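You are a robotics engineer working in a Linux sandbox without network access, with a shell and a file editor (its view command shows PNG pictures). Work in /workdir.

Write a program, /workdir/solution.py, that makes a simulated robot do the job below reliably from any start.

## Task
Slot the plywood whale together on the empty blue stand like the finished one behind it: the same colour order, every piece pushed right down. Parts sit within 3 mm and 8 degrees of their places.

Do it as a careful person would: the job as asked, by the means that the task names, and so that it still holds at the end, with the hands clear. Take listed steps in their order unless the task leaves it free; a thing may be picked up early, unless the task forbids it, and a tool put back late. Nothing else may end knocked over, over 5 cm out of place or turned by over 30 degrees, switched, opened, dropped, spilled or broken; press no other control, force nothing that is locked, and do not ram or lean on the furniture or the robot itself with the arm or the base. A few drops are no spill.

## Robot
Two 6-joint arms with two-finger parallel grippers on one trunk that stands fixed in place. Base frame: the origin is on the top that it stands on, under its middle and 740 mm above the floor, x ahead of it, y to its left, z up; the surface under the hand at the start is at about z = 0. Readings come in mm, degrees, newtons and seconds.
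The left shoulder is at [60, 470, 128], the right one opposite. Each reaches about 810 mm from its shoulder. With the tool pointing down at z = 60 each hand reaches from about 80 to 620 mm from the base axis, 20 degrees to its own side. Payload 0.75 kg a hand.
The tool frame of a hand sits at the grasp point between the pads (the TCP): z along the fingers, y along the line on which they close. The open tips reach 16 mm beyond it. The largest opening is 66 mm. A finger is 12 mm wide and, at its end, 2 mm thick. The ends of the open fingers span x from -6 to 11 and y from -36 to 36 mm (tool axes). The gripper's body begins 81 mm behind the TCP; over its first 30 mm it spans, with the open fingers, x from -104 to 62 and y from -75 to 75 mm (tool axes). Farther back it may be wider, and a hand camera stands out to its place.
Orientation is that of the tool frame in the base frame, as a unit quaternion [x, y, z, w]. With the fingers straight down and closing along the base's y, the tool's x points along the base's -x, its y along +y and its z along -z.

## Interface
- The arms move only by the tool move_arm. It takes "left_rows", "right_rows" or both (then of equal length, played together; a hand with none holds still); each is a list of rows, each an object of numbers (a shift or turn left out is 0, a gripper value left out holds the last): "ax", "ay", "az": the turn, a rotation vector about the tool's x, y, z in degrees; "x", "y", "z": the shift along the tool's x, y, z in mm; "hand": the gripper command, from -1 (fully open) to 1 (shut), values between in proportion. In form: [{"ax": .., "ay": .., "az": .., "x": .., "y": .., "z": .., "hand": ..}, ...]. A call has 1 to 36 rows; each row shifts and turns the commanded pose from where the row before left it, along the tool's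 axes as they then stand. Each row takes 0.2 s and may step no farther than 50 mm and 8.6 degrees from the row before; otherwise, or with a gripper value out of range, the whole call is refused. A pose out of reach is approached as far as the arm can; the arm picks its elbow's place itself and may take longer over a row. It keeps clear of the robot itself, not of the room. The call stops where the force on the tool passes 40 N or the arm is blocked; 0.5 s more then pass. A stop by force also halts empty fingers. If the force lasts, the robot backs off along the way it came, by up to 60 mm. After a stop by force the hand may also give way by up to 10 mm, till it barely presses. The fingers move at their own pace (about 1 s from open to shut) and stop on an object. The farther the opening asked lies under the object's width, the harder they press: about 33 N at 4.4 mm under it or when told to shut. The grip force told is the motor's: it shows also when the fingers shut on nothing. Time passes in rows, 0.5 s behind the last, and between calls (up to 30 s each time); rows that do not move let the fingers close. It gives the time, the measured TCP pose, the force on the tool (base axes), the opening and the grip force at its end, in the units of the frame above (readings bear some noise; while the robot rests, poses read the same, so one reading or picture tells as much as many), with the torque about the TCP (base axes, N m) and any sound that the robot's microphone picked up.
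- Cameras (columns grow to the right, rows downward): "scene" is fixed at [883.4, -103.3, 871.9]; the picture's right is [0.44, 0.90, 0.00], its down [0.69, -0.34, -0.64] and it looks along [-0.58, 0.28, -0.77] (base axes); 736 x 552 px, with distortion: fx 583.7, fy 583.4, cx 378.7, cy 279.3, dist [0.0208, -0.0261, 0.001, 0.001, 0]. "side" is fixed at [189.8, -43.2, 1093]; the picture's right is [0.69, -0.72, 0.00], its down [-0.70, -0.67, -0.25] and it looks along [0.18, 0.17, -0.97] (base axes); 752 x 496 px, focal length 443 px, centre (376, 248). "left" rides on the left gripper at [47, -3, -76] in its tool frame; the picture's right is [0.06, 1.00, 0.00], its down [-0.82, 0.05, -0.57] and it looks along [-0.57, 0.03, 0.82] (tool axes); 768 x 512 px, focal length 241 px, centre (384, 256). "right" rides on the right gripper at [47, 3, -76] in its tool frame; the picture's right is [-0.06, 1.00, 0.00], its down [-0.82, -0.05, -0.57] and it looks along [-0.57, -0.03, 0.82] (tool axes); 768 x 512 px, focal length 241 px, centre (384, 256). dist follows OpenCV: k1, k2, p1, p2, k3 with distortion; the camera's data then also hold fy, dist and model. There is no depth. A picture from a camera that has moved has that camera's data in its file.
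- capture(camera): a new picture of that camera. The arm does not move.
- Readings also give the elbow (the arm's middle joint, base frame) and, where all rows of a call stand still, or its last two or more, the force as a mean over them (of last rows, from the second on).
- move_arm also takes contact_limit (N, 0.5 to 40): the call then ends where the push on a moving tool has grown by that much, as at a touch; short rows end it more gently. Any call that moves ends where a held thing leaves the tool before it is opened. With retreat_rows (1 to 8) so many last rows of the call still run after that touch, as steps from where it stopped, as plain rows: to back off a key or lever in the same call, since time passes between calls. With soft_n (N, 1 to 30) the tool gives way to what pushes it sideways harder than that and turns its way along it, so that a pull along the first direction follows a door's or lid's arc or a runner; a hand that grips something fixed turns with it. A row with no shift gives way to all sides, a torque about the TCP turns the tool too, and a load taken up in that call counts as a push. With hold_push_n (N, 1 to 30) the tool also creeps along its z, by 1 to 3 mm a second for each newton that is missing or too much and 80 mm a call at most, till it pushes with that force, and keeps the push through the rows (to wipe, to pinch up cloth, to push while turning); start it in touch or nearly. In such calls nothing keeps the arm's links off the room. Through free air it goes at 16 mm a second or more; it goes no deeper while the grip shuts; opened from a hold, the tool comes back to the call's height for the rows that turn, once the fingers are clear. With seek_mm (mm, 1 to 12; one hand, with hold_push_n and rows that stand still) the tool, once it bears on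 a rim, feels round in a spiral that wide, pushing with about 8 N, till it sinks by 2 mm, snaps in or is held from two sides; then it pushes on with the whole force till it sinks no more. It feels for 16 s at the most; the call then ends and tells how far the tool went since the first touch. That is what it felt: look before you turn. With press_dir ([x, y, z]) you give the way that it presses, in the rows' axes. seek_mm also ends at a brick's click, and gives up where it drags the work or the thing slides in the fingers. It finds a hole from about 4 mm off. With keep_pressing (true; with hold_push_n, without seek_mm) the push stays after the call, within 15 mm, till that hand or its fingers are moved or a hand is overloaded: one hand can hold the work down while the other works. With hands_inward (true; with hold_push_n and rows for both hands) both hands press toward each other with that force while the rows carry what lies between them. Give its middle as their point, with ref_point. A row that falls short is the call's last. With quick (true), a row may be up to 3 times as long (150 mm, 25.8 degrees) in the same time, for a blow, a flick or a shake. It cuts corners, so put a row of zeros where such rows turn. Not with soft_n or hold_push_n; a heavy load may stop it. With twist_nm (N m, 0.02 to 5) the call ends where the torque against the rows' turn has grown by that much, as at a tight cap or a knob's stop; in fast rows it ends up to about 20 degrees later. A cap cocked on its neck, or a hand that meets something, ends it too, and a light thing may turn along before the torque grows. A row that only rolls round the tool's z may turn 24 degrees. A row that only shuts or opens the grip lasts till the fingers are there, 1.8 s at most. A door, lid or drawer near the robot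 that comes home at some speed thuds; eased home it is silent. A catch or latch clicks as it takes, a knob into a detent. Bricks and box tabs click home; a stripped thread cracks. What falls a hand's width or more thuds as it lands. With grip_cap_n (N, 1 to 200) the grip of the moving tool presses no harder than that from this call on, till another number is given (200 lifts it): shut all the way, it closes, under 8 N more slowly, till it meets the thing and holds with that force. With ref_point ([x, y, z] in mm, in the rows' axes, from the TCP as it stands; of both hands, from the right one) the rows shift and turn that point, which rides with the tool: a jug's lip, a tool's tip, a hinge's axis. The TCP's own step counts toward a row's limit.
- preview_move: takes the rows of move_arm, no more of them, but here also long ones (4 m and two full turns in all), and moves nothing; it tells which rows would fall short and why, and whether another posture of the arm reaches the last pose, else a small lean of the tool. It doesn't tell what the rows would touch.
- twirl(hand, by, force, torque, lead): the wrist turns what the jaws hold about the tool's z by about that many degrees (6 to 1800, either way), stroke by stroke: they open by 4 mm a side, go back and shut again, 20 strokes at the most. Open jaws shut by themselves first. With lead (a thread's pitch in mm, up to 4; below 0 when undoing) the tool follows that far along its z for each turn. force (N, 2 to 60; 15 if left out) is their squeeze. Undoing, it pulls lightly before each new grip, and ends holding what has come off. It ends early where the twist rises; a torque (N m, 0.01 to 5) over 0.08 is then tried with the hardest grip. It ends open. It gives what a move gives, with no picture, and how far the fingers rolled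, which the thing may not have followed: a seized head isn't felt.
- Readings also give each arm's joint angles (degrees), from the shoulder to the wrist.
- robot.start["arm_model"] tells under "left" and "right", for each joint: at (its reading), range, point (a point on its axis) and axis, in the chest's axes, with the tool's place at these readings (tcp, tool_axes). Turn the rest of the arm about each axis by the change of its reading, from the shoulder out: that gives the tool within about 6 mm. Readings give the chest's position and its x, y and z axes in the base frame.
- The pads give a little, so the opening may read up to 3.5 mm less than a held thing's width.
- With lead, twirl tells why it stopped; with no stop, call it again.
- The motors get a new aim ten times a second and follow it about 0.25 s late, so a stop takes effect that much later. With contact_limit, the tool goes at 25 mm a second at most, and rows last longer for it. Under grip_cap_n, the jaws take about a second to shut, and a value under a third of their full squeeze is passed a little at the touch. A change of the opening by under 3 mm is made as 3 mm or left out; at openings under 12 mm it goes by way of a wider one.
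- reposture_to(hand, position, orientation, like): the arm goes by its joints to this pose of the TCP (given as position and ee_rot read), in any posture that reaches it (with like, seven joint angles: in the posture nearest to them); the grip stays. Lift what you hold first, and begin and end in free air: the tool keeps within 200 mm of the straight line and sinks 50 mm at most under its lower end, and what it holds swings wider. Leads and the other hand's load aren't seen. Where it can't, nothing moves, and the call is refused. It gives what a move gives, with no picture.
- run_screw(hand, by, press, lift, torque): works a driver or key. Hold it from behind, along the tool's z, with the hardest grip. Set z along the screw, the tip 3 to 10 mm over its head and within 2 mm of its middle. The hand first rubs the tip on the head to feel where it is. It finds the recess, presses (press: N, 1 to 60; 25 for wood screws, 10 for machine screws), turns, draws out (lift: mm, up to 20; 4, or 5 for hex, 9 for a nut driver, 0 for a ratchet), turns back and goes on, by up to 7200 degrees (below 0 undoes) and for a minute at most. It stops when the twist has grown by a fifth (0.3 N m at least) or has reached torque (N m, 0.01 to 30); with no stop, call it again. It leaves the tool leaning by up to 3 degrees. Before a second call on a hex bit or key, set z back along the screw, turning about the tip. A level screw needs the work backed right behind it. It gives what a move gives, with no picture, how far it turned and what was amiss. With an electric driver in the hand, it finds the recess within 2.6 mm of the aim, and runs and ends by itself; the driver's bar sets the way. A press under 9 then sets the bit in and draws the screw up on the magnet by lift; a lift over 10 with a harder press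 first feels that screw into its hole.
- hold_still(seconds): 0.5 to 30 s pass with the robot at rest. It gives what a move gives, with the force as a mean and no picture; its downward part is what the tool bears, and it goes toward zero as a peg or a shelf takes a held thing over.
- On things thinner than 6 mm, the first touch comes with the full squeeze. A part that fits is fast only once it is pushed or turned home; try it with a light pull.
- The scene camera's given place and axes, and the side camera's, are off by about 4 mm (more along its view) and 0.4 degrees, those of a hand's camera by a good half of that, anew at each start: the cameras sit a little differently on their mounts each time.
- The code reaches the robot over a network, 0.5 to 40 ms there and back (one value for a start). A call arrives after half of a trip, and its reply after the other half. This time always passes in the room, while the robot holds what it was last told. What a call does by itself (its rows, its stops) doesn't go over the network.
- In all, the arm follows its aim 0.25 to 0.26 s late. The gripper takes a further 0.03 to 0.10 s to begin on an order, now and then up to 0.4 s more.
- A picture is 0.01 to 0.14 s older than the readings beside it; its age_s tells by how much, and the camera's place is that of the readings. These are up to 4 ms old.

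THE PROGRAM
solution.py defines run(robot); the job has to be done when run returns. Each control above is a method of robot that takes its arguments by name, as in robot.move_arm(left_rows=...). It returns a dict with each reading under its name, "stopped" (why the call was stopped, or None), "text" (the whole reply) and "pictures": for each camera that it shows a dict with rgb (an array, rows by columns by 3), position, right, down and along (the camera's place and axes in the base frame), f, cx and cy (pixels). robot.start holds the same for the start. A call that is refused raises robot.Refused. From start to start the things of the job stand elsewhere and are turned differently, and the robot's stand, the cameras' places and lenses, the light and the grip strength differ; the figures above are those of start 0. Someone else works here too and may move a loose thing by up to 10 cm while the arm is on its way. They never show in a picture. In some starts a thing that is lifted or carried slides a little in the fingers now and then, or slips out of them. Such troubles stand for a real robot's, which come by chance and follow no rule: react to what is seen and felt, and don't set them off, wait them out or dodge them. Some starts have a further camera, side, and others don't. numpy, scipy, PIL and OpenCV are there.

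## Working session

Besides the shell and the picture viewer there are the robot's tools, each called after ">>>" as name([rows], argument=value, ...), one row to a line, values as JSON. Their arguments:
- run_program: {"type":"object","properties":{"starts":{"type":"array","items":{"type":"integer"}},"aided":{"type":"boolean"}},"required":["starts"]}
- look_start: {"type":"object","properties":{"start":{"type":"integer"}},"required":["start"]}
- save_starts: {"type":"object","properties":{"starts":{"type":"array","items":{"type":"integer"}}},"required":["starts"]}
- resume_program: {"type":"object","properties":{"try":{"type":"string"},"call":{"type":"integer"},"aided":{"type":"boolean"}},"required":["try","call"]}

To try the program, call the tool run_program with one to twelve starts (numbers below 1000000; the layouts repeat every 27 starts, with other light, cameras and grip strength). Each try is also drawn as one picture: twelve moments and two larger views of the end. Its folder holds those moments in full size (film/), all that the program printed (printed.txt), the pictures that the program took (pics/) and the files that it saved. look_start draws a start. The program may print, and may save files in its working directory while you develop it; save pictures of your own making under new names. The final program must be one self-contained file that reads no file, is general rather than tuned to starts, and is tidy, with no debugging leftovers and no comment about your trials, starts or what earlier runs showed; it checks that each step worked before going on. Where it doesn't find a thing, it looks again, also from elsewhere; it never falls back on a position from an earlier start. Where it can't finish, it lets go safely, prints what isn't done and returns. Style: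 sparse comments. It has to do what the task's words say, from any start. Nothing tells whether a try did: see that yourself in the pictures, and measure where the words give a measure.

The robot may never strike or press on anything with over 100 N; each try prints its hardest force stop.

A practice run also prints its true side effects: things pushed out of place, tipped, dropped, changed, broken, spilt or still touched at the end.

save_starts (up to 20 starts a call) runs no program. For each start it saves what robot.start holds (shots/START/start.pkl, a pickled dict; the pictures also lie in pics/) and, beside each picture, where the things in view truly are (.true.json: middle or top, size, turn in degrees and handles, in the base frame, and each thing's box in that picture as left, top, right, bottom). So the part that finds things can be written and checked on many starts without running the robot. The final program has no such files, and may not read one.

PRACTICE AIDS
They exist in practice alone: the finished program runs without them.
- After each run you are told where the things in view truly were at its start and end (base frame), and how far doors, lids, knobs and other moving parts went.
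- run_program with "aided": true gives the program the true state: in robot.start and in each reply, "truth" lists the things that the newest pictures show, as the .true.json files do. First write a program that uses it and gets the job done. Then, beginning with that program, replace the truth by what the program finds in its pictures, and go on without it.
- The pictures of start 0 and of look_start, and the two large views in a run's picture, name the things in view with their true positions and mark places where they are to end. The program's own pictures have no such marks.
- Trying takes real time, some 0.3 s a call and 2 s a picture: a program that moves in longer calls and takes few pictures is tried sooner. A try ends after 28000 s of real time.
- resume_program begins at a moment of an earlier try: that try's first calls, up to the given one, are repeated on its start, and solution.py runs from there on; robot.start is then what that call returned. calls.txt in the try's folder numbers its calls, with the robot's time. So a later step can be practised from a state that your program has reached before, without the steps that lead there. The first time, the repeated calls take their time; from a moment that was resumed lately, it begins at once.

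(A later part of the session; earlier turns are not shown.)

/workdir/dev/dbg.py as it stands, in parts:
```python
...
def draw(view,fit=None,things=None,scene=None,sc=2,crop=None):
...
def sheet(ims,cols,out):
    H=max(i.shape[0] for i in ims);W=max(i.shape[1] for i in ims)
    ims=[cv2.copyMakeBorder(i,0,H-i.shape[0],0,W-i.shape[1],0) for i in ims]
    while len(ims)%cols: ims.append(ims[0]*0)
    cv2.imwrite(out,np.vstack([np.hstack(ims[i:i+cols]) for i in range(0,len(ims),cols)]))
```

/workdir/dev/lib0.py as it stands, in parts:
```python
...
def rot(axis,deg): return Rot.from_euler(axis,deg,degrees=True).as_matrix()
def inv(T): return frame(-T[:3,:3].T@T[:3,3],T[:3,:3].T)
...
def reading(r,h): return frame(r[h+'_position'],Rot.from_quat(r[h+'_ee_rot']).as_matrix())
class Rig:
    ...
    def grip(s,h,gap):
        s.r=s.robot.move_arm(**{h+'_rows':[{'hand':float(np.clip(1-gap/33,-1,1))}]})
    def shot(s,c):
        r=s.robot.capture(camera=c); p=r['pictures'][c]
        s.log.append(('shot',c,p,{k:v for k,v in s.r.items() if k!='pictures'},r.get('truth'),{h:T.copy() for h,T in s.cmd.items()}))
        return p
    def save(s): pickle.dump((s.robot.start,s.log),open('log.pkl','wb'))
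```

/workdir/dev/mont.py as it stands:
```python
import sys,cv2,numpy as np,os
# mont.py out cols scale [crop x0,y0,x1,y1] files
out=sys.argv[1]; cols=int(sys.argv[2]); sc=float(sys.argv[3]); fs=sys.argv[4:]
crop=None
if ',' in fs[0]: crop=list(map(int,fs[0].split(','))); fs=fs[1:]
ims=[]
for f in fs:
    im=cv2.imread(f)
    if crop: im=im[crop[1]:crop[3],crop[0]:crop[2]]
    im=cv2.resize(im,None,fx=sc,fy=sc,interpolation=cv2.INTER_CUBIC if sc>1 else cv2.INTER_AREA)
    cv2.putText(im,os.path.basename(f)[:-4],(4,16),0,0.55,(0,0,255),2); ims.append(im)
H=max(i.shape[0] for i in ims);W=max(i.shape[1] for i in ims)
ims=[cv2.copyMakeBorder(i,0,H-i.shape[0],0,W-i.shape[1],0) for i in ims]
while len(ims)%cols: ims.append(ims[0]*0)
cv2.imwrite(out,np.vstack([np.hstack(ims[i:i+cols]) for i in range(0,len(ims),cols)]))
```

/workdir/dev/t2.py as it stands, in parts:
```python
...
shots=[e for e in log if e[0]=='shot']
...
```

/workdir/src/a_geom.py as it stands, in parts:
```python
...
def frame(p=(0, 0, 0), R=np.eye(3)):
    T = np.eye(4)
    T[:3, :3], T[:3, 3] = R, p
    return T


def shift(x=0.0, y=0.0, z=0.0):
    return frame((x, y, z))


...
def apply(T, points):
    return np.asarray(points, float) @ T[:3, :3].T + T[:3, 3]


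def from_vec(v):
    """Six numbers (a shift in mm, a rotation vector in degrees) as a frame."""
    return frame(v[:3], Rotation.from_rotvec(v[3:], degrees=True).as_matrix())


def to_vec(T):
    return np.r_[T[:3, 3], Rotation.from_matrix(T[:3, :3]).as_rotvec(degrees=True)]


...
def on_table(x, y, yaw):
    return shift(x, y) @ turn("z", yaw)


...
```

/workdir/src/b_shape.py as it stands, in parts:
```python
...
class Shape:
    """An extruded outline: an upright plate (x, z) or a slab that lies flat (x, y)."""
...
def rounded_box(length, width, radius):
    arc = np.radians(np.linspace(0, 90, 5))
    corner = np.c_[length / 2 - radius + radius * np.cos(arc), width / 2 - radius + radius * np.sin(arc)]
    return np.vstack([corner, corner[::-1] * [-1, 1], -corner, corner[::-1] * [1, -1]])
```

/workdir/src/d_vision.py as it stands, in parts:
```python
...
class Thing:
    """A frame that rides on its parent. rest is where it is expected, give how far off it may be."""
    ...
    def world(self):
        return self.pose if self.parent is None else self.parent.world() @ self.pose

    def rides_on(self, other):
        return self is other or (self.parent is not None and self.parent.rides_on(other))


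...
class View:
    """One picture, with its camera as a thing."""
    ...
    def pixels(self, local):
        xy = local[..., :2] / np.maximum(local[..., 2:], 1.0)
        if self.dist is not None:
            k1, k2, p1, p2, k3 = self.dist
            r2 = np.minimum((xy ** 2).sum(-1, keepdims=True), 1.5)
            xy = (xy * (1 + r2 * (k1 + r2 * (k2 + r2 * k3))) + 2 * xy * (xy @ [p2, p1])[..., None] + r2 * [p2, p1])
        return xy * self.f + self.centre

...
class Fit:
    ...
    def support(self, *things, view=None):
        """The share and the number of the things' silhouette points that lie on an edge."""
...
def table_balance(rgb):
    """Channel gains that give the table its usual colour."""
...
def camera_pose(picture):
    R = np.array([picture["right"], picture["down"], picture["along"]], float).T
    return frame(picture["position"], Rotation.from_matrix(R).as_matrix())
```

View /workdir/dev/a.png

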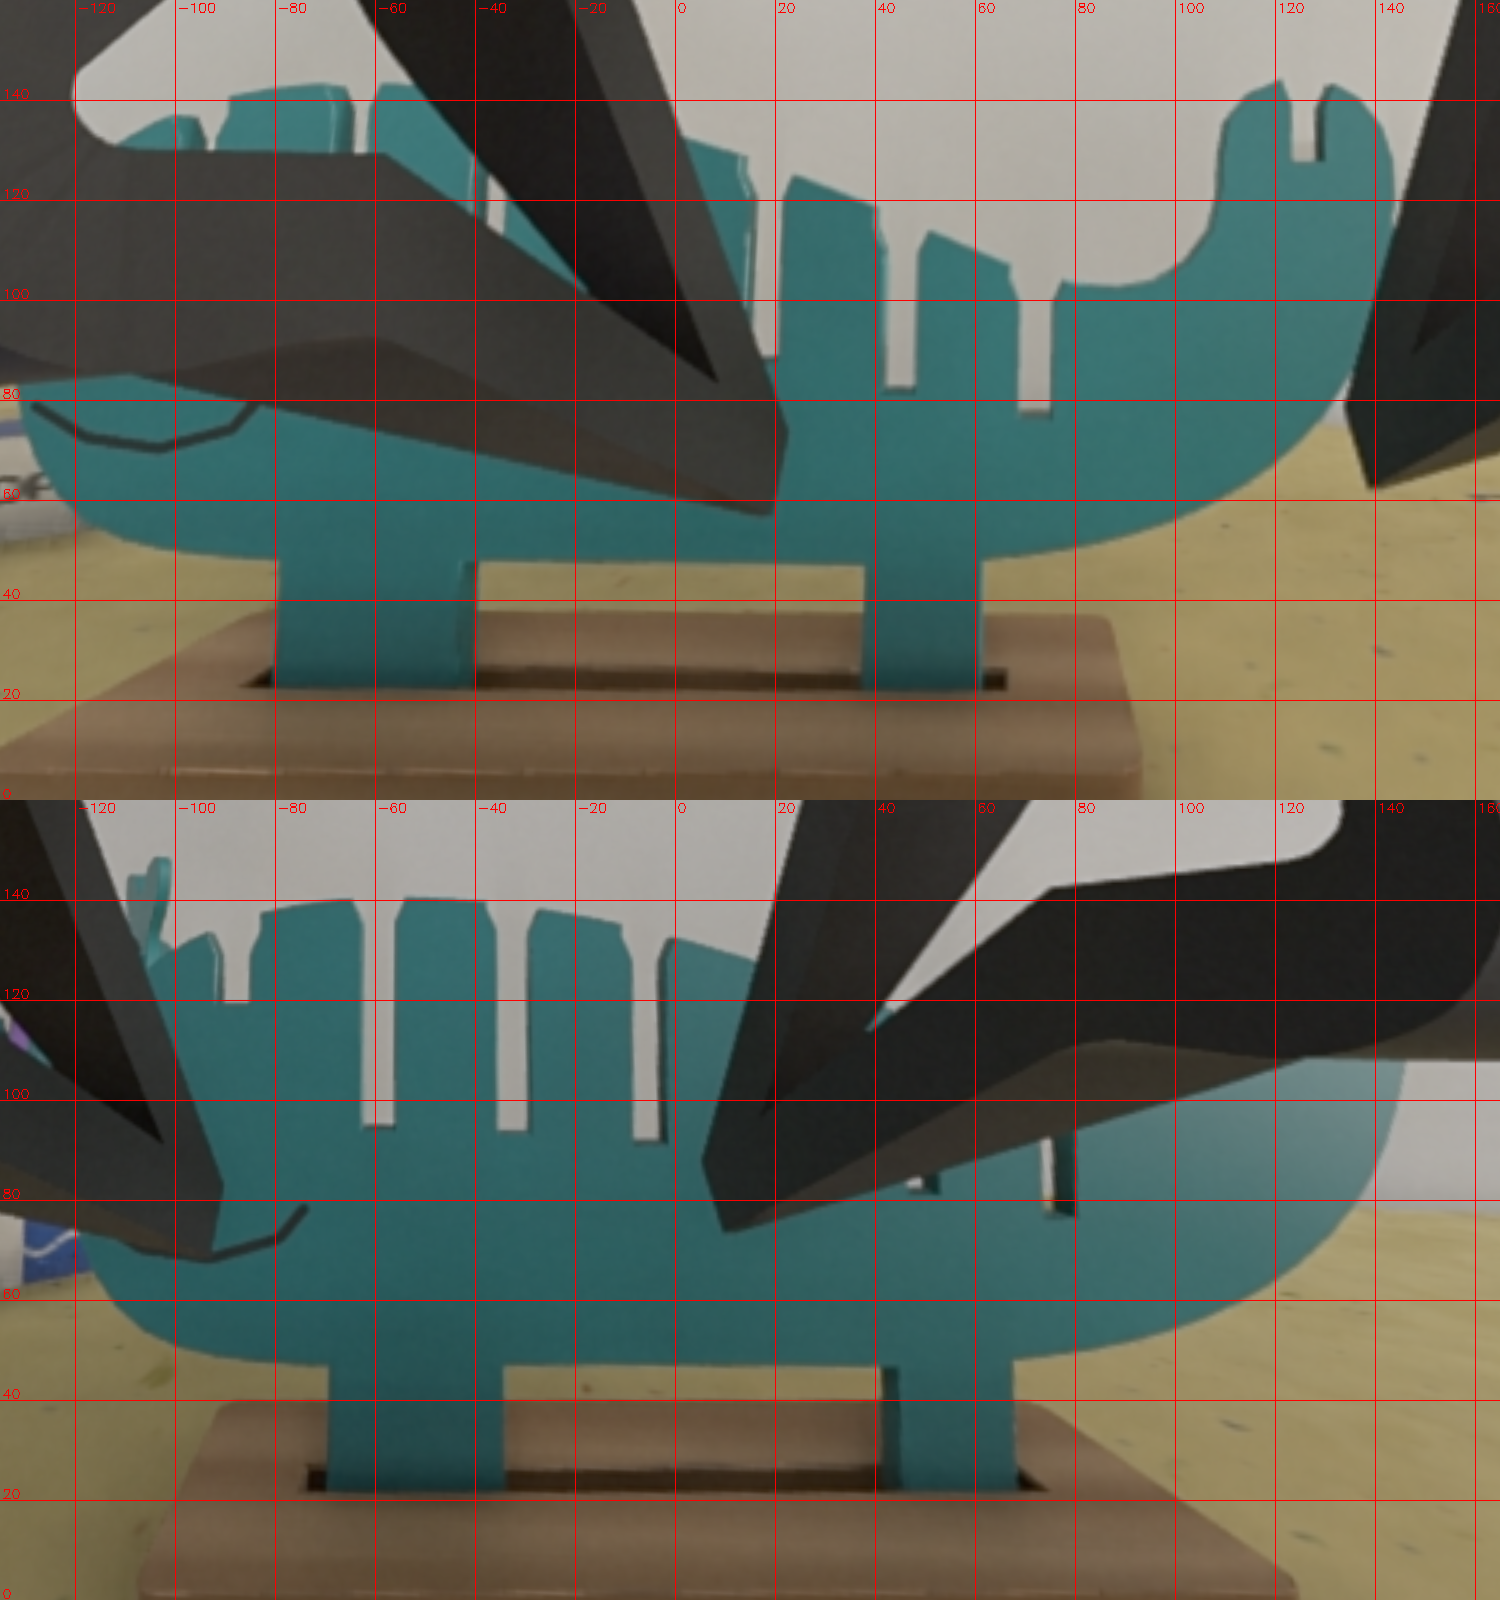

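```bash
cd /workdir; cat > dev/ba.py <<'E'
# joint refinement of parametric shapes and poses (development only)
def refine(views,seen,free,scene,builders,params,sig,iters=4,reaches=(3,2),verbose=True):
    """builders: {thing: f(params)->outline}; params: vector"""
    p0=params.copy()
    for it in range(iters):
        for t,b in builders.items():
            s=t.shape; t.shape=Shape(b(params),s.half*2,s.place[1,1]<.5,s.bevel)
        f=Fit(views,seen,free,scene,reaches)
        n=len(f.prior); m=len(params)
        normal=np.diag(np.r_[f.prior,1/sig**2]); pull=np.r_[-f.prior*np.concatenate([to_vec(inv(t.rest)@t.pose) for t in free]),-(params-p0)/sig**2]
        D={}
        for t,b in builders.items():
            P=np.array(b(params),float); d=np.array([(np.array(b(params+np.eye(m)[j]*1e-3),float)-P)/1e-3 for j in range(m)])
            D[t]=(P,d)
        res=[]
        for view,thing,own,found,across,plain in f.marks:
            camera,points=view.camera.world(),apply(thing.world(),own)
            local=apply(inv(camera),points); miss=((found-view.pixels(local))*across).sum(1)
            slope=across*view.f/local[:,2:]; slope=np.c_[slope,-(slope*local[:,:2]).sum(1)/local[:,2]]@camera[:3,:3].T
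            J=np.zeros((len(own),n+m))
            for i,node in enumerate(free):
                sign=int(thing.rides_on(node))-int(view.camera.rides_on(node))
                if sign:
                    T=node.world(); g=slope@T[:3,:3]; J[:,6*i:6*i+6]=sign*np.c_[g,np.radians(np.cross(apply(inv(T),points),g))]
            if thing in D:
                P,d=D[thing]; uv=apply(inv(thing.shape.place),own)[:,:2]; g=(slope@(thing.world()@thing.shape.place)[:3,:3])[:,:2]
                A=P;B=np.roll(P,-1,0); tt=np.clip((((uv[:,None]-A)*(B-A)).sum(-1))/(((B-A)**2).sum(-1)+1e-9),0,1)
                k=np.linalg.norm(uv[:,None]-(A+tt[...,None]*(B-A)),axis=-1).argmin(1); tt=tt[np.arange(len(k)),k]
                dd=d[:,k]*(1-tt)[None,:,None]+d[:,(k+1)%len(P)]*tt[None,:,None]
                J[:,n:]=(dd*g[None]).sum(-1).T
            w=plain*(plain>.15)/(1+(miss/1.2)**2)**2
            normal+=J.T@(J*w[:,None]); pull+=J.T@(miss*w); res.append(miss[plain>.3])
        cov=np.linalg.inv(normal); mv=cov@pull
        for node,v in zip(free,mv[:n].reshape(-1,6)): node.pose=node.pose@from_vec(v)
        params=params+mv[n:]; res=np.concatenate(res)
        if verbose: print('iter',it,'median |res|',np.median(abs(res)).round(3),'mean',np.mean(res[abs(res)<1]).round(3),len(res))
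    for t,b in builders.items():
        s=t.shape; t.shape=Shape(b(params),s.half*2,s.place[1,1]<.5,s.bevel)
    return params,np.sqrt(np.diag(cov))[n:],f
E
cat > dev/t3.py <<'E'
exec(open('dev/t2.py').read().split("if __name__")[0]); exec(open('dev/ba.py').read())
# body: x along, z from the foot
belly1=[(-123,76),(-121,64),(-116,54),(-108,47),(-98,43),(-85,40.5)]
belly2=[(85,42),(100,46),(115,52),(128,60),(139,71),(147,85),(151,100),(153,114),(152,126),(147,134)]
neck=[(123,134),(118,128),(117,118),(116,107),(112,100),(104,96),(95,95)]
head=[(-100,124),(-110,116),(-118,104),(-122,90)]
# slots from tail to head: x, bottom, top right, top left
slots=[(135,121,137,138),(81,69,96,99),(54,74,106,111),(27,80,117,121),(0,85,126,128),(-27,86,131,133),(-54,87,133,133),(-84,112,130,126)]
misc=[3.2,2.2,4.5,-70,-34,47,70,39.5,39,39,39.5]
pts=np.array(belly1+belly2+neck+head,float)
P0=np.r_[pts.ravel(),np.ravel(slots),misc]; n1=pts.size
def body_outline(p):
    q=p[:n1].reshape(-1,2); S=p[n1:n1+32].reshape(8,4); w,fl,dp,a,b,c,d,za,zb,zc,zd=p[n1+32:]
    def slot(x,bot,r,l):
        m=min(r,l)
        return [(x+w+fl,r+1e-2),(x+w+fl,m),(x+w,m-dp),(x+w,bot),(x-w,bot),(x-w,m-dp),(x-w-fl,m),(x-w-fl,l+1e-2)]
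    o=list(q[:6])+[(a,za),(a,0),(b,0),(b,zb),(c,zc),(c,0),(d,0),(d,zd)]+list(q[6:16])+slot(*S[0])+list(q[16:23])
    for s in S[1:]: o+=slot(*s)
    return o+list(q[23:])
if __name__=='__main__':
    body=Thing('body',None,on_table(297,-7,-80)@shift(z=8),(1,1,0.01,1,.05,.5),shape=Shape(body_outline(P0),6),colour='teal')
    views=[]
    for i in (0,1,2,3,4,5,6,7,8,9,10,11,12,13,27,28,29,30):
        _,c,p,r,tr,cmd=shots[i]
        tool=frame(r[c+'_position'],Rotation.from_quat(r[c+'_ee_rot']).as_matrix())
        e=([4,-7,3],[-.5,2.8,2.8]) if c=='right' else ([0,0,0],[.8,-1.5,1])
        true=frame(tool[:3,3]+e[0],Rotation.from_rotvec(e[1],degrees=True).as_matrix()@tool[:3,:3])
        cam=Thing('cam',None,true@inv(tool)@camera_pose(p),(3,3,3,2,2,2))
        v=View(p,cam,table_balance(p['rgb']))
        f=Fit([v],[stand,body],[cam],[stand,rail,body],(12,8,5,3,2)); print(i,to_vec(inv(cam.rest)@cam.pose),'%.2f %d'%f.support(body)); views.append(v)
    P,sd,f=refine(views,[stand,body],[v.camera for v in views]+[body],[stand,rail,body],{body:body_outline},P0,np.full(len(P0),2.),6)
    print(P[:n1].reshape(-1,2).T); print(P[n1:n1+32].reshape(8,4),sd[n1:n1+32].max()); print(P[n1+32:],sd[n1+32:]); print(to_vec(inv(body.rest)@body.pose),body.shape.low,body.shape.high)
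    np.save('dev/bodyP.npy',P)
    sheet([draw(views[i],f,sc=2,crop=(100,100,650,360)) for i in (4,5)]+[draw(views[10],f,sc=2,crop=(100,270,650,512))],1,'dev/a.png')
E
python3 dev/t3.py
```

```text
0 [-4.49 -0.38  0.86  0.03  0.98  0.2 ] 0.80 268
1 [-7.23  5.23  4.09  1.57  1.17  0.86] 0.45 212
2 [-5.45 -1.27  1.55 -0.09 -1.48 -0.04] 0.28 172
3 [ 1.07  1.34 -0.78 -0.43  1.62  0.14] 0.10 66
4 [ 0.86 -0.62  1.2   0.    0.13  1.63] 0.06 43
5 [-4.73  0.64  3.51 -0.1  -2.9  -1.41] 0.31 229
6 [-7.47 -0.83  1.09  0.15 -0.5   0.05] 0.41 189
7 [-9.27 -2.51 -0.35 -0.62  1.07  0.3 ] 0.45 195
8 [-5.91 -1.79 -0.59 -0.59  0.68  0.85] 0.33 199
9 [-1.64 -1.86  0.25 -0.68 -0.23  1.17] 0.35 177
10 [-3.94  0.7  -0.93 -0.21  0.29  0.93] 0.32 180
11 [-7.91 -1.93 -0.28 -0.47  1.01  0.55] 0.37 177
12 [-0.94 -0.81 -0.26 -0.45  0.26  0.1 ] 0.38 212
13 [-5.72 -3.79 -2.62 -1.54  1.16  0.93] 0.48 240
27 [-9.07 -3.44 -1.87 -0.84  0.95  0.85] 0.46 196
28 [ 6.03  6.65  2.27  1.36 -1.05 -0.6 ] 0.38 176
29 [-0.86  3.3   4.48  1.98 -0.44 -0.65] 0.85 211
30 [-11.17   0.3    0.57   0.6    1.55   0.58] 0.60 205
iter 0 median |res| 0.239 mean -0.014 8204
iter 1 median |res| 0.147 mean -0.021 9120
iter 2 median |res| 0.133 mean -0.004 9471
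iter 3 median |res| 0.127 mean -0.001 9510
iter 4 median |res| 0.126 mean -0.0 9522
iter 5 median |res| 0.126 mean 0.0 9501
[[-122.17 -120.14 -115.37 -108.01  -98.99  -85.5    85.55  100.41  115.63  129.4   140.7   148.2   152.37  154.4   153.08  147.66  122.81  119.    118.35  116.75
   111.97  104.58   95.82 -100.34 -110.27 -117.58 -121.67]
 [  75.8    64.41   54.28   46.2    41.82   39.29   41.23   44.51   50.28   58.71   70.     84.04   99.62  114.3   126.32  134.21  134.46  127.71  117.41  106.86
   100.39   95.76   94.46  123.58  115.88  105.29   90.43]]
[[135.82 120.66 136.82 138.77]
 [ 80.28  67.62  95.51  98.77]
 [ 52.3   72.64 105.71 110.31]
 [ 24.38  78.65 116.81 120.54]
 [ -3.51  82.74 125.51 128.29]
 [-31.37  84.72 131.43 132.93]
 [-59.3   85.85 133.89 133.6 ]
 [-89.09 111.82 130.86 126.71]] 1.545847468478869
[  3.44   2.06   4.91 -69.24 -33.65  46.97  70.21  38.13  38.53  37.98  39.15] [0.02 0.05 0.18 0.36 0.36 0.37 0.36 0.32 0.21 0.23 0.33]
[-1.39  0.52 -0.    0.28  0.03  0.7 ] [-122.17    0.  ] [154.4  138.78]
```

View /workdir/dev/a.png

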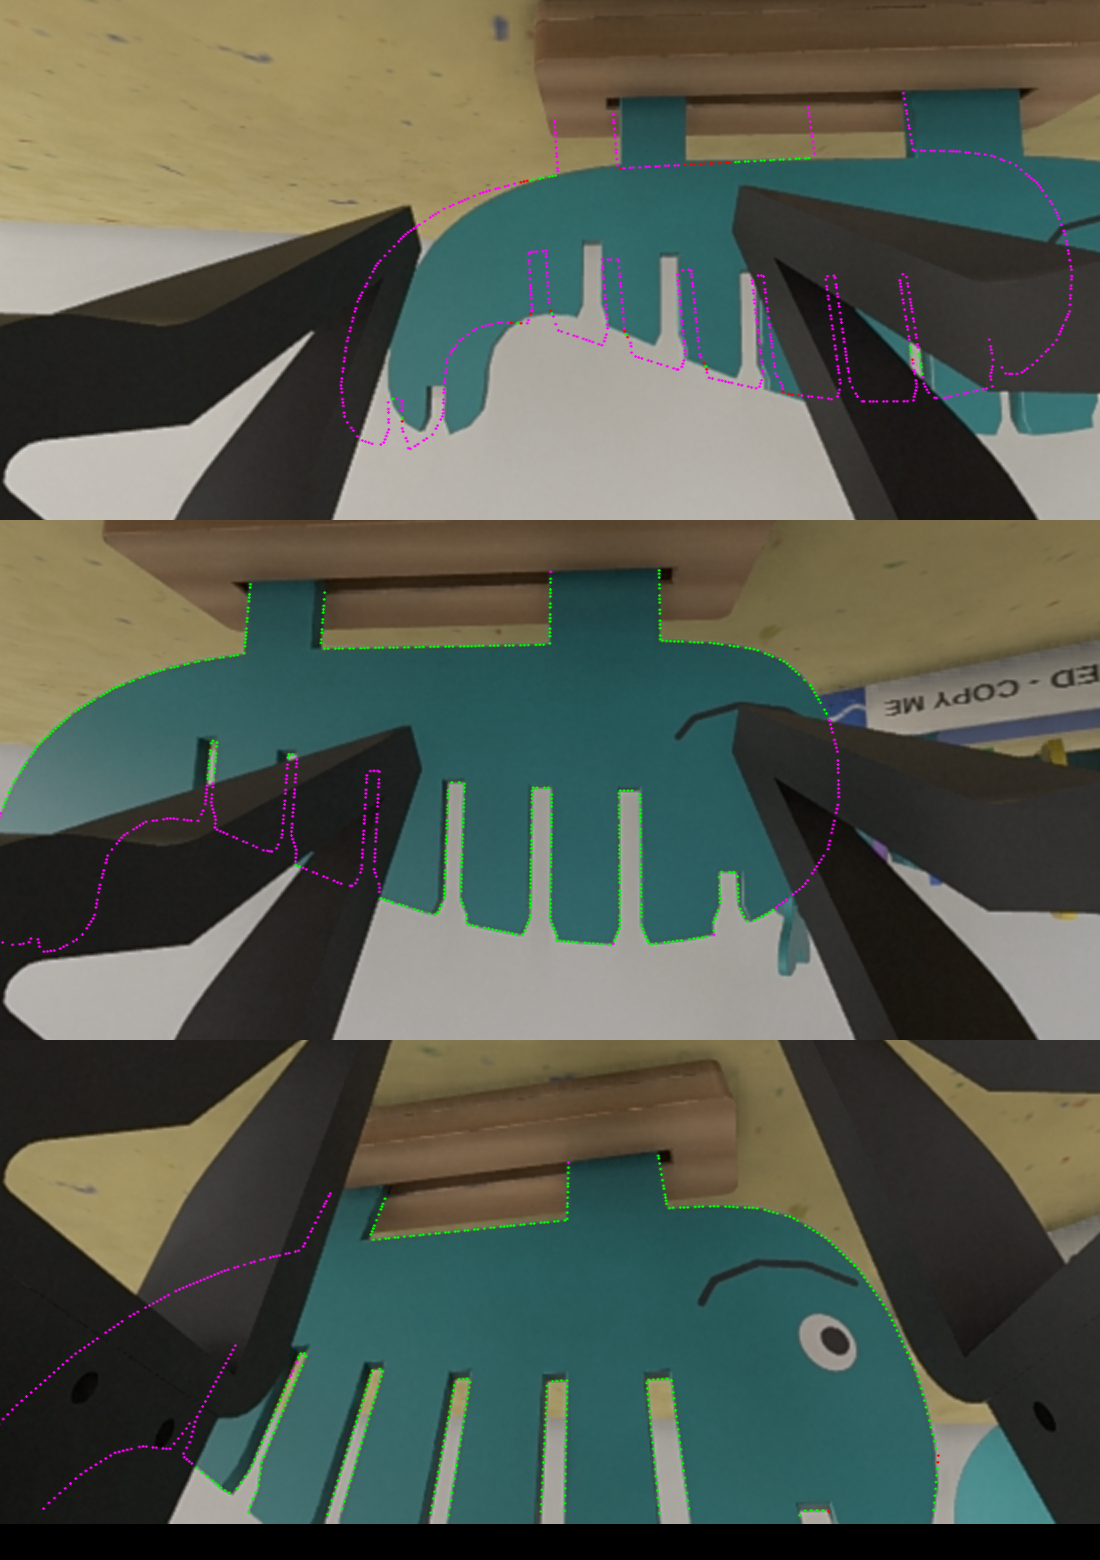

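```bash
cd /workdir; cat >> dev/lib0.py <<'E'
SH={'left':np.array([60,470,128.]),'right':np.array([60,-470,128.])}
def fk(h,q):
    s=1 if h=='right' else -1
    A=rot('z',s*q[0]); R=A@rot('y',q[1]+q[2])@rot('z',s*q[3])@rot('y',q[4])@rot('z',s*q[5])
    return frame(SH[h]+A@(rot('y',q[1])@[60,0,300]+rot('y',q[1]+q[2])@[0,0,300])+R[:,2]*199.7,R)
def ik(h,T):
    s=1 if h=='right' else -1
    w=T[:3,3]-T[:3,2]*199.7-SH[h]; a=np.degrees(np.arctan2(w[1],w[0])); d=np.linalg.norm(w); L=np.hypot(60,300)
    e=np.degrees(np.arccos((d*d-L*L-9e4)/(600*L))); u=np.degrees(np.arctan2(np.hypot(w[0],w[1]),w[2])-np.arccos((d*d+L*L-9e4)/(2*d*L)))
    q2=u-11.31; q4=e+11.31
    r=Rot.from_matrix((rot('z',a)@rot('y',q2+q4)).T@T[:3,:3]).as_euler('ZYZ',degrees=True)
    return np.array([s*a,q2,q4,s*r[0],r[1],s*r[2]])
def jrows(g,h,qs):
    rows=[]
    for q in qs:
        T=fk(h,q); rows+=g.rows(h,T); g.cmd[h]=T
    return rows
def jgo(g,h,qs,**k):
    rows=jrows(g,h,qs)
    for i in range(0,len(rows),36): g.r=g.robot.move_arm(**{h+'_rows':rows[i:i+36]},**k)
    g.log.append(('jgo',h,np.array(qs[-1]),{k:v for k,v in g.r.items() if k!='pictures'}))
def jmove(g,h,T):
    a=ik(h,g.cmd[h]); b=ik(h,T); n=int(abs(b-a).max()/4)+1
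    jgo(g,h,[a+(b-a)*i/n for i in range(1,n+1)]+[b]); print(h,np.round(b),np.round(ik(h,reading(g.r,h))-b,2),g.r['stopped'])
E
cat > dev/exp2.py <<'E'
def run(robot):
    g=Rig(robot); rng=np.random.default_rng(0)
    # start 0: stand 260,80
    jmove(g,'right',tool((330,-350,280)))
    h='left'
    jmove(g,h,tool((330,60,230),0,0))
    T=tool((275,20,170),180,-30); T=tool((262,20,190),0,12); jmove(g,h,T); q0=ik(h,T); g.shot(h)
    q=q0.copy()
    for s,n in ((1,10),(-1,20),(1,20)):
        for i in range(n):
            q=q+s*0.15*np.array([1,1,-1,1,1,1]); jgo(g,h,[q]); g.shot(h)
    for k in range(10):
        jgo(g,h,[q0+rng.normal(0,1.5,6)])
        amp=np.array([1,1.5,1.5,1,1,1.])
        jgo(g,h,[q0+amp*(1-i/12)*(1,1,-1,-1)[i%4] for i in range(12)]+[q0]); g.shot(h)
    for k in range(8):
        jgo(g,h,[q0+rng.normal(0,1.5,6)])
        d=np.array([1,-1,-1,1,1,1.])
        jgo(g,h,[q0+2*d,q0+2*d,q0+1.5*d,q0+1*d,q0+.5*d,q0+.2*d,q0]); g.shot(h)
    # look at the other hand
    jmove(g,'left',tool((300,300,300)))
    jmove(g,'right',tool((300,-80,260)))
    for yaw,gap in ((0,66),(90,66),(90,6),(45,6)):
        jmove(g,'right',tool((300,-80,260),yaw)); g.grip('right',gap)
        jmove(g,'left',tool((300,110,350),-90,80)); g.shot('left')
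        jmove(g,'left',tool((300,40,290),-90,80)); g.shot('left')
        jmove(g,'left',tool((300,110,350),-90,80))
    g.shot('scene'); g.shot('side')
    g.save()
E
cat dev/lib0.py dev/exp2.py > solution.py; python3 -c "
exec(open('dev/lib0.py').read())
print(ik('left',tool((300,110,350),-90,80)),ik('left',tool((300,40,290),-90,80)),ik('left',tool((262,20,190),0,12)), ik('right',tool((300,-80,260),90)))
print(fk('left',[37.78,-3.9,83.13,-0.03,101.64,37.65]))"
```

```text
[ 34.23755389 -12.3643301  111.8057684   84.35978688  54.89635459
 -94.56909343] [  44.19313907   -1.23211638  111.62632703   96.18037508   45.25357154
 -108.87173995] [ 70.37263204  24.23979675  64.15205801 -11.30357641  87.57223231
  70.45379438] [ 5.83924978e+01  2.19212391e+01  5.34452242e+01  6.36110936e-15
  1.04633537e+02 -3.16075022e+01]
[[-9.99929236e-01  2.22375624e-03 -1.16866321e-02  3.21785369e+02]
 [ 2.11034905e-03  9.99950655e-01  9.70739883e-03  2.67214351e+02]
 [ 1.17076424e-02  9.68204902e-03 -9.99884588e-01  2.87769338e+02]
 [ 0.00000000e+00  0.00000000e+00  0.00000000e+00  1.00000000e+00]]
```

>>> run_program(starts=[0])

```text
start 0: the program ran to its end; ended at 159 s after 190 calls; force stops 0; side effects: none; picture: runs/006_start0/film.png
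truly, at the start (base frame, mm): blue whale stand middle [260.0, 80.0, 12.0], turned 89.0 degrees; whale body middle [137.0, 146.0, 78.0], turned 71.0 degrees; red whale rib middle [351.0, -196.0, 61.0], turned 56.0 degrees; orange whale rib middle [292.0, 304.0, 60.0], turned 59.0 degrees; yellow whale rib middle [335.0, 376.0, 58.0], turned 59.0 degrees; green whale rib middle [304.0, -265.0, 54.0], turned 56.0 degrees; blue whale rib middle [270.0, 268.0, 48.0], turned 59.0 degrees; purple whale rib middle [375.0, -161.0, 43.0], turned 56.0 degrees; whale tail middle [327.0, -230.0, 43.0], turned 56.0 degrees; whale spout middle [313.0, 340.0, 43.0], turned 59.0 degrees; grooved block middle [339.0, -213.0, 11.0], turned 56.0 degrees; grooved block middle [302.0, 322.0, 11.0], turned 59.0 degrees; grooved rail middle [132.0, 131.0, 11.0], turned 71.0 degrees; finished whale model middle [52.0, -210.0, 92.0], turned 124.0 degrees
truly, at the end (base frame, mm): blue whale stand middle [260.0, 80.0, 12.0], turned 89.0 degrees; whale body middle [137.0, 146.0, 78.0], turned 71.0 degrees; red whale rib middle [351.0, -196.0, 61.0], turned 56.0 degrees; orange whale rib middle [292.0, 304.0, 60.0], turned 59.0 degrees; yellow whale rib middle [335.0, 376.0, 58.0], turned 59.0 degrees; green whale rib middle [304.0, -265.0, 54.0], turned 56.0 degrees; blue whale rib middle [270.0, 268.0, 48.0], turned 59.0 degrees; purple whale rib middle [375.0, -161.0, 43.0], turned 56.0 degrees; whale tail middle [327.0, -230.0, 43.0], turned 56.0 degrees; whale spout middle [313.0, 340.0, 43.0], turned 59.0 degrees; grooved block middle [339.0, -213.0, 11.0], turned 56.0 degrees; finished whale model middle [52.0, -210.0, 92.0], turned 124.0 degrees; grooved rail middle [132.0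, 131.0, 11.0], turned 71.0 degrees; grooved block middle [302.0, 322.0, 11.0], turned 59.0 degrees
right [ 24. -12.  93.  -0.  99.  24.] [-0.63  0.3  -0.17  0.55  0.25 -0.55] None
left [ 57.  29.  47.  -0. 103.  57.] [ 0.14  1.11 -2.18 -0.16  1.51 -0.01] None
left [ 70.  24.  64. -11.  88.  70.] [ 0.2   1.51 -0.43 -0.12  0.13  0.07] None
left [ 35. -11.  88.  -0. 103.  35.] [ 0.35  0.36 -0.05 -0.23 -0.43  0.65] None
right [ 58.  22.  53.  -0. 105.  58.] [ 0.2  -0.44  0.14  0.02  0.04 -0.02] None
right [ 58.  22.  53.  -0. 105.  58.] [ 0.2  -0.4   0.05  0.02  0.09 -0.03] None
left [ 34. -12. 112.  84.  55. -95.] [-0.02  0.46  0.01 -0.23  0.09  0.19] None
left [  44.   -1.  112.   96.   45. -109.] [ 0.06 -0.61  0.37 -0.02 -0.44 -0.24] None
left [ 34. -12. 112.  84.  55. -95.] [ 0.06  0.37  0.31  0.34 -0.52 -0.54] None
right [ 58.  22.  53.   0. 105. -32.] [ 0.12 -0.35  0.91 -0.11 -0.53  0.26] None
left [ 34. -12. 112.  84.  55. -95.] [-0.02  0.25  0.46  0.36 -0.44 -0.59] None
left [  44.   -1.  112.   96.   45. -109.] [ 0.07 -0.57  0.66  0.32 -0.39 -0.48] None
left [ 34. -12. 112.  84.  55. -95.] [ 0.18  0.56  0.55  0.27 -0.39 -0.56] None
right [ 58.  22.  53.   0. 105. -32.] [ 0.13 -0.48  0.96 -0.14 -0.56  0.25] None
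left [ 34. -12. 112.  84.  55. -95.] [ 0.2   0.56  0.34 -0.02 -0.41 -0.33] None
left [  44.   -1.  112.   96.   45. -109.] [-0.04 -0.52  0.59  0.02 -0.21 -0.05] None
left [ 34. -12. 112.  84.  55. -95.] [ 0.04  0.33  0.45  0.49 -0.68 -0.74] None
right [ 58.  22.  53.  -0. 105.  13.] [ 0.11 -0.51  0.97 -0.14 -0.64  0.05] None
left [ 34. -12. 112.  84.  55. -95.] [ 0.    0.25  0.54  0.49 -0.54 -0.89] None
left [  44.   -1.  112.   96.   45. -109.] [ 0.05 -0.4   0.7   0.35 -0.38 -0.53] None
left [ 34. -12. 112.  84.  55. -95.] [ 0.15  0.5   0.18 -0.12 -0.27  0.06] None
```

```bash
cd /workdir; cat > dev/t4.py <<'E'
import sys,pickle,time; sys.path.insert(0,'dev'); from dbg import *
exec(open('dev/lib0.py').read())
exec(''.join(open(f'src/{n}.py').read() for n in ('a_geom','b_shape','d_vision')))
np.set_printoptions(precision=2,suppress=True,linewidth=190)
start,log=pickle.load(open('runs/006_start0/log.pkl','rb'))
stand=Thing('stand',None,on_table(260,80,89),shape=Shape(rounded_box(220,90,6),24,False,0.8),colour='blue')
shots=[e for e in log if e[0]=='shot']
h='left'; M=inv(reading(start,h))@camera_pose(start['pictures'][h])
q0=ik(h,shots[0][5][h]); E=np.eye(4)
for i,(_,c,p,r,tr,cmd) in enumerate(shots[:69]):
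    cam=Thing('cam',None,camera_pose(p)@E,(10,10,10,5,5,5)); v=View(p,cam,table_balance(p['rgb']))
    f=Fit([v],[stand],[cam],[stand],(25,20,12,8,5,3,2,2)); E=inv(camera_pose(p))@cam.pose
    qr=ik(h,reading(r,h)); qt=ik(h,cam.pose@inv(M)); qc=ik(h,cmd[h])
    look=lambda T:apply(T,[0,0,130])
    print(i,'cmd',qc-q0,'read-cmd',qr-qc,'tip true-read',(look(cam.pose@inv(M))-look(reading(r,h))).round(1),'tip read-cmd',(look(reading(r,h))-look(cmd[h])).round(1))
print(qt-qr)
E
python3 dev/t4.py; F=($(ls runs/006_start0/pics/*.png | tail -10)); python3 dev/mont.py dev/a.png 2 1.5 150,0,620,300 ${F[@]:0:8}
```

```text
0 cmd [0. 0. 0. 0. 0. 0.] read-cmd [ 0.2   1.51 -0.43 -0.12  0.13  0.07] tip true-read [1.5 6.2 1. ] tip read-cmd [ -1.   -0.4 -10.7]
1 cmd [ 0.15  0.15 -0.15  0.15  0.15  0.15] read-cmd [ 0.09  1.3  -0.11 -0.46  0.08  0.19] tip true-read [1.4 5.1 0.8] tip read-cmd [  1.2   1.9 -10.3]
2 cmd [ 0.3  0.3 -0.3  0.3  0.3  0.3] read-cmd [-0.05  1.11  0.07 -0.5  -0.03 -0.07] tip true-read [1.2 6.1 1.1] tip read-cmd [ 2.5  2.6 -9.5]
3 cmd [ 0.45  0.45 -0.45  0.45  0.45  0.45] read-cmd [-0.11  1.01  0.08 -0.33  0.05 -0.06] tip true-read [1.5 6.  0.6] tip read-cmd [ 2.   2.9 -8.9]
4 cmd [ 0.6  0.6 -0.6  0.6  0.6  0.6] read-cmd [-0.04  0.87  0.21 -0.49 -0.06 -0.1 ] tip true-read [1.4 5.9 1. ] tip read-cmd [ 2.3  2.9 -8.2]
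5 cmd [ 0.75  0.75 -0.75  0.75  0.75  0.75] read-cmd [ 0.04  0.66  0.41 -0.61 -0.27 -0.02] tip true-read [1.8 5.9 0.6] tip read-cmd [ 2.4  2.5 -7.3]
6 cmd [ 0.9  0.9 -0.9  0.9  0.9  0.9] read-cmd [-0.06  0.51  0.51 -0.55 -0.28 -0.14] tip true-read [1.3 5.2 0.5] tip read-cmd [ 2.8  3.  -6.5]
7 cmd [ 1.05  1.05 -1.05  1.05  1.05  1.05] read-cmd [-0.05  0.39  0.41 -0.7  -0.2  -0.29] tip true-read [1.2 5.8 0.8] tip read-cmd [ 3.6  3.  -4.9]
8 cmd [ 1.2  1.2 -1.2  1.2  1.2  1.2] read-cmd [-0.12  0.22 -0.09 -0.49  0.34 -0.25] tip true-read [1.9 5.5 0.2] tip read-cmd [ 3.  3. -1.]
9 cmd [ 1.35  1.35 -1.35  1.35  1.35  1.35] read-cmd [-0.18  0.23 -0.22 -0.39  0.31 -0.22] tip true-read [1.7 5.8 0.5] tip read-cmd [ 3.2  2.2 -0.5]
10 cmd [ 1.5  1.5 -1.5  1.5  1.5  1.5] read-cmd [-0.03  0.07 -0.04 -0.55  0.18 -0.19] tip true-read [1.8 5.6 0.7] tip read-cmd [2.9 2.  0.1]
11 cmd [ 1.35  1.35 -1.35  1.35  1.35  1.35] read-cmd [ 0.1   0.15 -0.08 -0.36  0.18 -0.03] tip true-read [1.6 5.9 1. ] tip read-cmd [ 0.8  1.  -0.6]
12 cmd [ 1.2  1.2 -1.2  1.2  1.2  1.2] read-cmd [ 0.25  0.33 -0.3  -0.35  0.44  0.09] tip true-read [1.6 5.7 0.8] tip read-cmd [-0.5  1.  -1. ]
13 cmd [ 1.05  1.05 -1.05  1.05  1.05  1.05] read-cmd [ 0.15  0.52 -0.45 -0.19  0.51  0.01] tip true-read [1.4 6.1 1.2] tip read-cmd [-0.5  0.8 -2. ]
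14 cmd [ 0.9  0.9 -0.9  0.9  0.9  0.9] read-cmd [ 0.21  0.69 -0.12 -0.34 -0.07  0.18] tip true-read [1.2 5.7 0.6] tip read-cmd [ 0.2 -0.4 -5. ]
15 cmd [ 0.75  0.75 -0.75  0.75  0.75  0.75] read-cmd [ 0.15  0.72 -0.01 -0.18 -0.08  0.27] tip true-read [1.3 5.6 0.6] tip read-cmd [-0.4  0.1 -6. ]
16 cmd [ 0.6  0.6 -0.6  0.6  0.6  0.6] read-cmd [ 0.2   0.98 -0.39 -0.06  0.27  0.17] tip true-read [1.2 5.8 0.7] tip read-cmd [-1.4 -0.1 -6.4]
17 cmd [ 0.45  0.45 -0.45  0.45  0.45  0.45] read-cmd [ 0.11  1.02 -0.33 -0.08  0.09  0.24] tip true-read [0.8 5.7 0.8] tip read-cmd [-0.4 -0.3 -7.1]
18 cmd [ 0.3  0.3 -0.3  0.3  0.3  0.3] read-cmd [ 0.11  1.22 -0.56 -0.07  0.31  0.11] tip true-read [0.5 5.7 1. ] tip read-cmd [-0.5 -0.1 -7.6]
19 cmd [ 0.15  0.15 -0.15  0.15  0.15  0.15] read-cmd [ 0.09  1.25 -0.5  -0.02  0.29  0.  ] tip true-read [1.2 6.  0.9] tip read-cmd [-0.7  0.1 -8.2]
20 cmd [0. 0. 0. 0. 0. 0.] read-cmd [ 0.19  1.45 -0.76 -0.33  0.43 -0.01] tip true-read [1.  6.1 0.7] tip read-cmd [ 0.3 -0.1 -8.2]
21 cmd [-0.15 -0.15  0.15 -0.15 -0.15 -0.15] read-cmd [ 0.25  1.59 -0.67 -0.22  0.46  0.2 ] tip true-read [1.1 6.  1.1] tip read-cmd [ -1.1   0.2 -10.1]
22 cmd [-0.3 -0.3  0.3 -0.3 -0.3 -0.3] read-cmd [ 0.08  1.72 -0.84 -0.09  0.69  0.02] tip true-read [1.  5.7 0.7] tip read-cmd [ -0.6   1.2 -10.5]
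23 cmd [-0.45 -0.45  0.45 -0.45 -0.45 -0.45] read-cmd [ 0.03  1.73 -0.84  0.03  0.55  0.12] tip true-read [1.2 5.9 0.8] tip read-cmd [ -0.6   0.4 -10.6]
24 cmd [-0.6 -0.6  0.6 -0.6 -0.6 -0.6] read-cmd [ 0.11  1.74 -0.81 -0.28  0.59  0.1 ] tip true-read [0.9 5.6 0.3] tip read-cmd [  0.3   1.  -10.5]
25 cmd [-0.75 -0.75  0.75 -0.75 -0.75 -0.75] read-cmd [ 0.05  1.73 -0.79 -0.19  0.54  0.18] tip true-read [ 1.1  5.9 -0. ] tip read-cmd [  0.4   0.9 -10.7]
26 cmd [-0.9 -0.9  0.9 -0.9 -0.9 -0.9] read-cmd [ 0.06  1.66 -0.45 -0.07  0.15  0.28] tip true-read [1.2 5.8 0.5] tip read-cmd [ -0.2   0.2 -11.9]
27 cmd [-1.05 -1.05  1.05 -1.05 -1.05 -1.05] read-cmd [ 0.06  1.81 -0.65 -0.05  0.37  0.15] tip true-read [0.5 5.6 0.6] tip read-cmd [ -0.4   0.5 -12.3]
28 cmd [-1.2 -1.2  1.2 -1.2 -1.2 -1.2] read-cmd [ 0.19  1.75 -0.62 -0.34  0.38  0.3 ] tip true-read [0.5 6.  0.6] tip read-cmd [  0.1   0.6 -11.6]
29 cmd [-1.35 -1.35  1.35 -1.35 -1.35 -1.35] read-cmd [ 0.06  1.72 -0.54 -0.13  0.3   0.09] tip true-read [0.9 6.1 1. ] tip read-cmd [ -0.    0.7 -12. ]
30 cmd [-1.5 -1.5  1.5 -1.5 -1.5 -1.5] read-cmd [-0.    1.76 -0.63 -0.03  0.31  0.04] tip true-read [0.4 6.6 0.6] tip read-cmd [  0.1   0.3 -11.9]
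31 cmd [-1.35 -1.35  1.35 -1.35 -1.35 -1.35] read-cmd [-0.12  1.46 -0.26 -0.29  0.06 -0.06] tip true-read [0.7 5.9 1.2] tip read-cmd [  2.3   1.6 -11. ]
32 cmd [-1.2 -1.2  1.2 -1.2 -1.2 -1.2] read-cmd [-0.14  1.24 -0.02 -0.41 -0.19 -0.07] tip true-read [0.9 6.1 1.1] tip read-cmd [  3.2   1.6 -10.2]
33 cmd [-1.05 -1.05  1.05 -1.05 -1.05 -1.05] read-cmd [-0.06  1.1   0.04 -0.57 -0.21 -0.01] tip true-read [1.1 6.  1.1] tip read-cmd [ 3.4  1.7 -9. ]
34 cmd [-0.9 -0.9  0.9 -0.9 -0.9 -0.9] read-cmd [-0.02  0.92  0.17 -0.64  0.12 -0.15] tip true-read [1.1 6.  1. ] tip read-cmd [ 2.6  3.8 -8.2]
35 cmd [-0.75 -0.75  0.75 -0.75 -0.75 -0.75] read-cmd [-0.12  0.78 -0.23 -0.45  0.28 -0.23] tip true-read [1.2 5.9 0.6] tip read-cmd [ 2.9  2.5 -5.1]
36 cmd [-0.6 -0.6  0.6 -0.6 -0.6 -0.6] read-cmd [-0.01  0.68 -0.21 -0.62  0.24 -0.26] tip true-read [1.7 5.7 0.3] tip read-cmd [ 3.   2.2 -4.1]
37 cmd [-0.45 -0.45  0.45 -0.45 -0.45 -0.45] read-cmd [ 0.06  0.49 -0.04 -0.75  0.08 -0.08] tip true-read [1.4 5.9 0.4] tip read-cmd [ 3.2  1.9 -3.1]
38 cmd [-0.3 -0.3  0.3 -0.3 -0.3 -0.3] read-cmd [-0.03  0.42 -0.15 -0.6   0.34 -0.23] tip true-read [1.4 6.2 0.8] tip read-cmd [ 2.9  2.8 -2.2]
39 cmd [-0.15 -0.15  0.15 -0.15 -0.15 -0.15] read-cmd [ 0.07  0.19  0.1  -0.73  0.11 -0.11] tip true-read [1.3 6.2 1. ] tip read-cmd [ 2.8  2.4 -1.4]
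40 cmd [0. 0. 0. 0. 0. 0.] read-cmd [-0.1   0.03  0.22 -0.41  0.05 -0.3 ] tip true-read [1.7 6.2 1.1] tip read-cmd [ 2.4  2.6 -1.1]
41 cmd [ 0.15  0.15 -0.15  0.15  0.15  0.15] read-cmd [-0.06 -0.05  0.22 -0.57  0.01 -0.28] tip true-read [1.4 6.4 1.2] tip read-cmd [ 3.1  2.5 -0.2]
42 cmd [ 0.3  0.3 -0.3  0.3  0.3  0.3] read-cmd [-0.16 -0.14  0.32 -0.49 -0.12  0.08] tip true-read [1.5 6.1 0.8] tip read-cmd [3.5 2.4 0. ]
43 cmd [ 0.45  0.45 -0.45  0.45  0.45  0.45] read-cmd [ 0.02 -0.23  0.49 -0.54 -0.26  0.14] tip true-read [1.7 5.6 1.4] tip read-cmd [ 2.4  1.8 -0.1]
44 cmd [ 0.6  0.6 -0.6  0.6  0.6  0.6] read-cmd [-0.08 -0.17  0.48 -0.4  -0.22  0.03] tip true-read [1.5 6.1 1.2] tip read-cmd [ 2.4  2.1 -0.6]
45 cmd [ 0.75  0.75 -0.75  0.75  0.75  0.75] read-cmd [-0.09 -0.05  0.25 -0.56  0.12 -0.04] tip true-read [1.3 5.8 0.8] tip read-cmd [ 3.1  3.3 -0.4]
46 cmd [ 0.9  0.9 -0.9  0.9  0.9  0.9] read-cmd [-0.13 -0.12  0.36 -0.47 -0.08 -0.08] tip true-read [1.5 5.8 0.9] tip read-cmd [ 3.1  2.7 -0.4]
47 cmd [ 1.05  1.05 -1.05  1.05  1.05  1.05] read-cmd [ 0.   -0.29  0.52 -0.6  -0.28  0.06] tip true-read [1.6 5.8 0.7] tip read-cmd [2.9 1.9 0.4]
48 cmd [ 1.2  1.2 -1.2  1.2  1.2  1.2] read-cmd [-0.08  0.19 -0.13 -0.49  0.45 -0.  ] tip true-read [1.5 5.7 0.8] tip read-cmd [ 2.6  3.2 -0.5]
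49 cmd [ 1.35  1.35 -1.35  1.35  1.35  1.35] read-cmd [-0.08  0.21 -0.29 -0.53  0.49 -0.14] tip true-read [1.7 6.1 0.8] tip read-cmd [3.  2.7 0.2]
50 cmd [ 1.5  1.5 -1.5  1.5  1.5  1.5] read-cmd [-0.16  0.11 -0.12 -0.47  0.35 -0.22] tip true-read [1.5 5.7 0.8] tip read-cmd [3.4 2.9 0. ]
51 cmd [0. 0. 0. 0. 0. 0.] read-cmd [ 0.14  0.8  -0.3  -0.41  0.49  0.26] tip true-read [1.9 5.8 0.7] tip read-cmd [ 0.4  2.3 -5.1]
52 cmd [0. 0. 0. 0. 0. 0.] read-cmd [-0.04  1.17 -0.32 -0.21  0.29 -0.09] tip true-read [1.5 5.5 0.7] tip read-cmd [ 1.   1.8 -8.3]
53 cmd [0. 0. 0. 0. 0. 0.] read-cmd [ 0.07  0.85 -0.4  -0.26  0.1   0.22] tip true-read [1.5 5.8 0.8] tip read-cmd [ 1.  -0.4 -5. ]
54 cmd [0. 0. 0. 0. 0. 0.] read-cmd [ 0.13  0.67 -0.37 -0.3   0.37  0.24] tip true-read [1.4 6.2 0.8] tip read-cmd [ 0.3  0.9 -3.6]
55 cmd [0. 0. 0. 0. 0. 0.] read-cmd [ 0.22  0.79 -0.25 -0.52  0.41  0.01] tip true-read [1.3 5.9 0.6] tip read-cmd [ 0.4  1.9 -5. ]
56 cmd [0. 0. 0. 0. 0. 0.] read-cmd [ 0.05  1.05 -0.4  -0.48  0.18  0.11] tip true-read [1.3 6.  0.9] tip read-cmd [ 2.1  0.8 -6.4]
57 cmd [0. 0. 0. 0. 0. 0.] read-cmd [ 0.13  0.8   0.1  -0.29 -0.22  0.36] tip true-read [1.4 5.8 0.9] tip read-cmd [ 0.4  0.3 -7.2]
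58 cmd [0. 0. 0. 0. 0. 0.] read-cmd [-0.04  0.69 -0.38 -0.13  0.26  0.08] tip true-read [1.5 6.  1. ] tip read-cmd [ 1.   0.6 -3.8]
59 cmd [0. 0. 0. 0. 0. 0.] read-cmd [-0.01  1.01 -0.3  -0.33  0.05  0.17] tip true-read [1.2 6.2 1. ] tip read-cmd [ 1.9  0.5 -6.8]
60 cmd [0. 0. 0. 0. 0. 0.] read-cmd [-0.02  0.7  -0.61 -0.25  0.42 -0.05] tip true-read [1.2 6.3 1.2] tip read-cmd [ 1.5  0.5 -2.6]
61 cmd [0. 0. 0. 0. 0. 0.] read-cmd [ 0.11 -0.02 -0.5  -0.1   0.27  0.14] tip true-read [1.4 5.9 1.7] tip read-cmd [ 0.1 -1.4  3. ]
62 cmd [0. 0. 0. 0. 0. 0.] read-cmd [ 0.15 -0.23 -0.5  -0.18  0.37  0.51] tip true-read [1.2 6.1 1.1] tip read-cmd [ 0.  -1.1  4.8]
63 cmd [0. 0. 0. 0. 0. 0.] read-cmd [ 0.19 -0.22 -0.27 -0.21  0.23  0.24] tip true-read [1.1 5.9 1.1] tip read-cmd [-0.3 -0.8  3.6]
64 cmd [0. 0. 0. 0. 0. 0.] read-cmd [ 0.25 -0.27 -0.1  -0.11  0.15  0.32] tip true-read [1.6 6.2 1.2] tip read-cmd [-1.4 -0.8  3. ]
65 cmd [0. 0. 0. 0. 0. 0.] read-cmd [ 0.22 -0.27 -0.01 -0.33  0.02  0.66] tip true-read [1.2 5.9 1.2] tip read-cmd [ 0.1 -0.5  2.8]
66 cmd [0. 0. 0. 0. 0. 0.] read-cmd [ 0.06  0.05 -0.78  0.05  0.42  0.29] tip true-read [1.5 6.2 1.1] tip read-cmd [-0.1 -2.   3.7]
67 cmd [0. 0. 0. 0. 0. 0.] read-cmd [ 0.14 -0.05 -0.15 -0.19  0.21  0.56] tip true-read [1.5 6.  1.1] tip read-cmd [-0.2  0.1  1.4]
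68 cmd [0. 0. 0. 0. 0. 0.] read-cmd [ 0.2   0.02 -0.7  -0.15  0.57  0.42] tip true-read [1.3 6.2 1.1] tip read-cmd [-0.6 -1.   3.7]
[-0.57 -0.48  0.45  0.3   0.49 -2.25]
```

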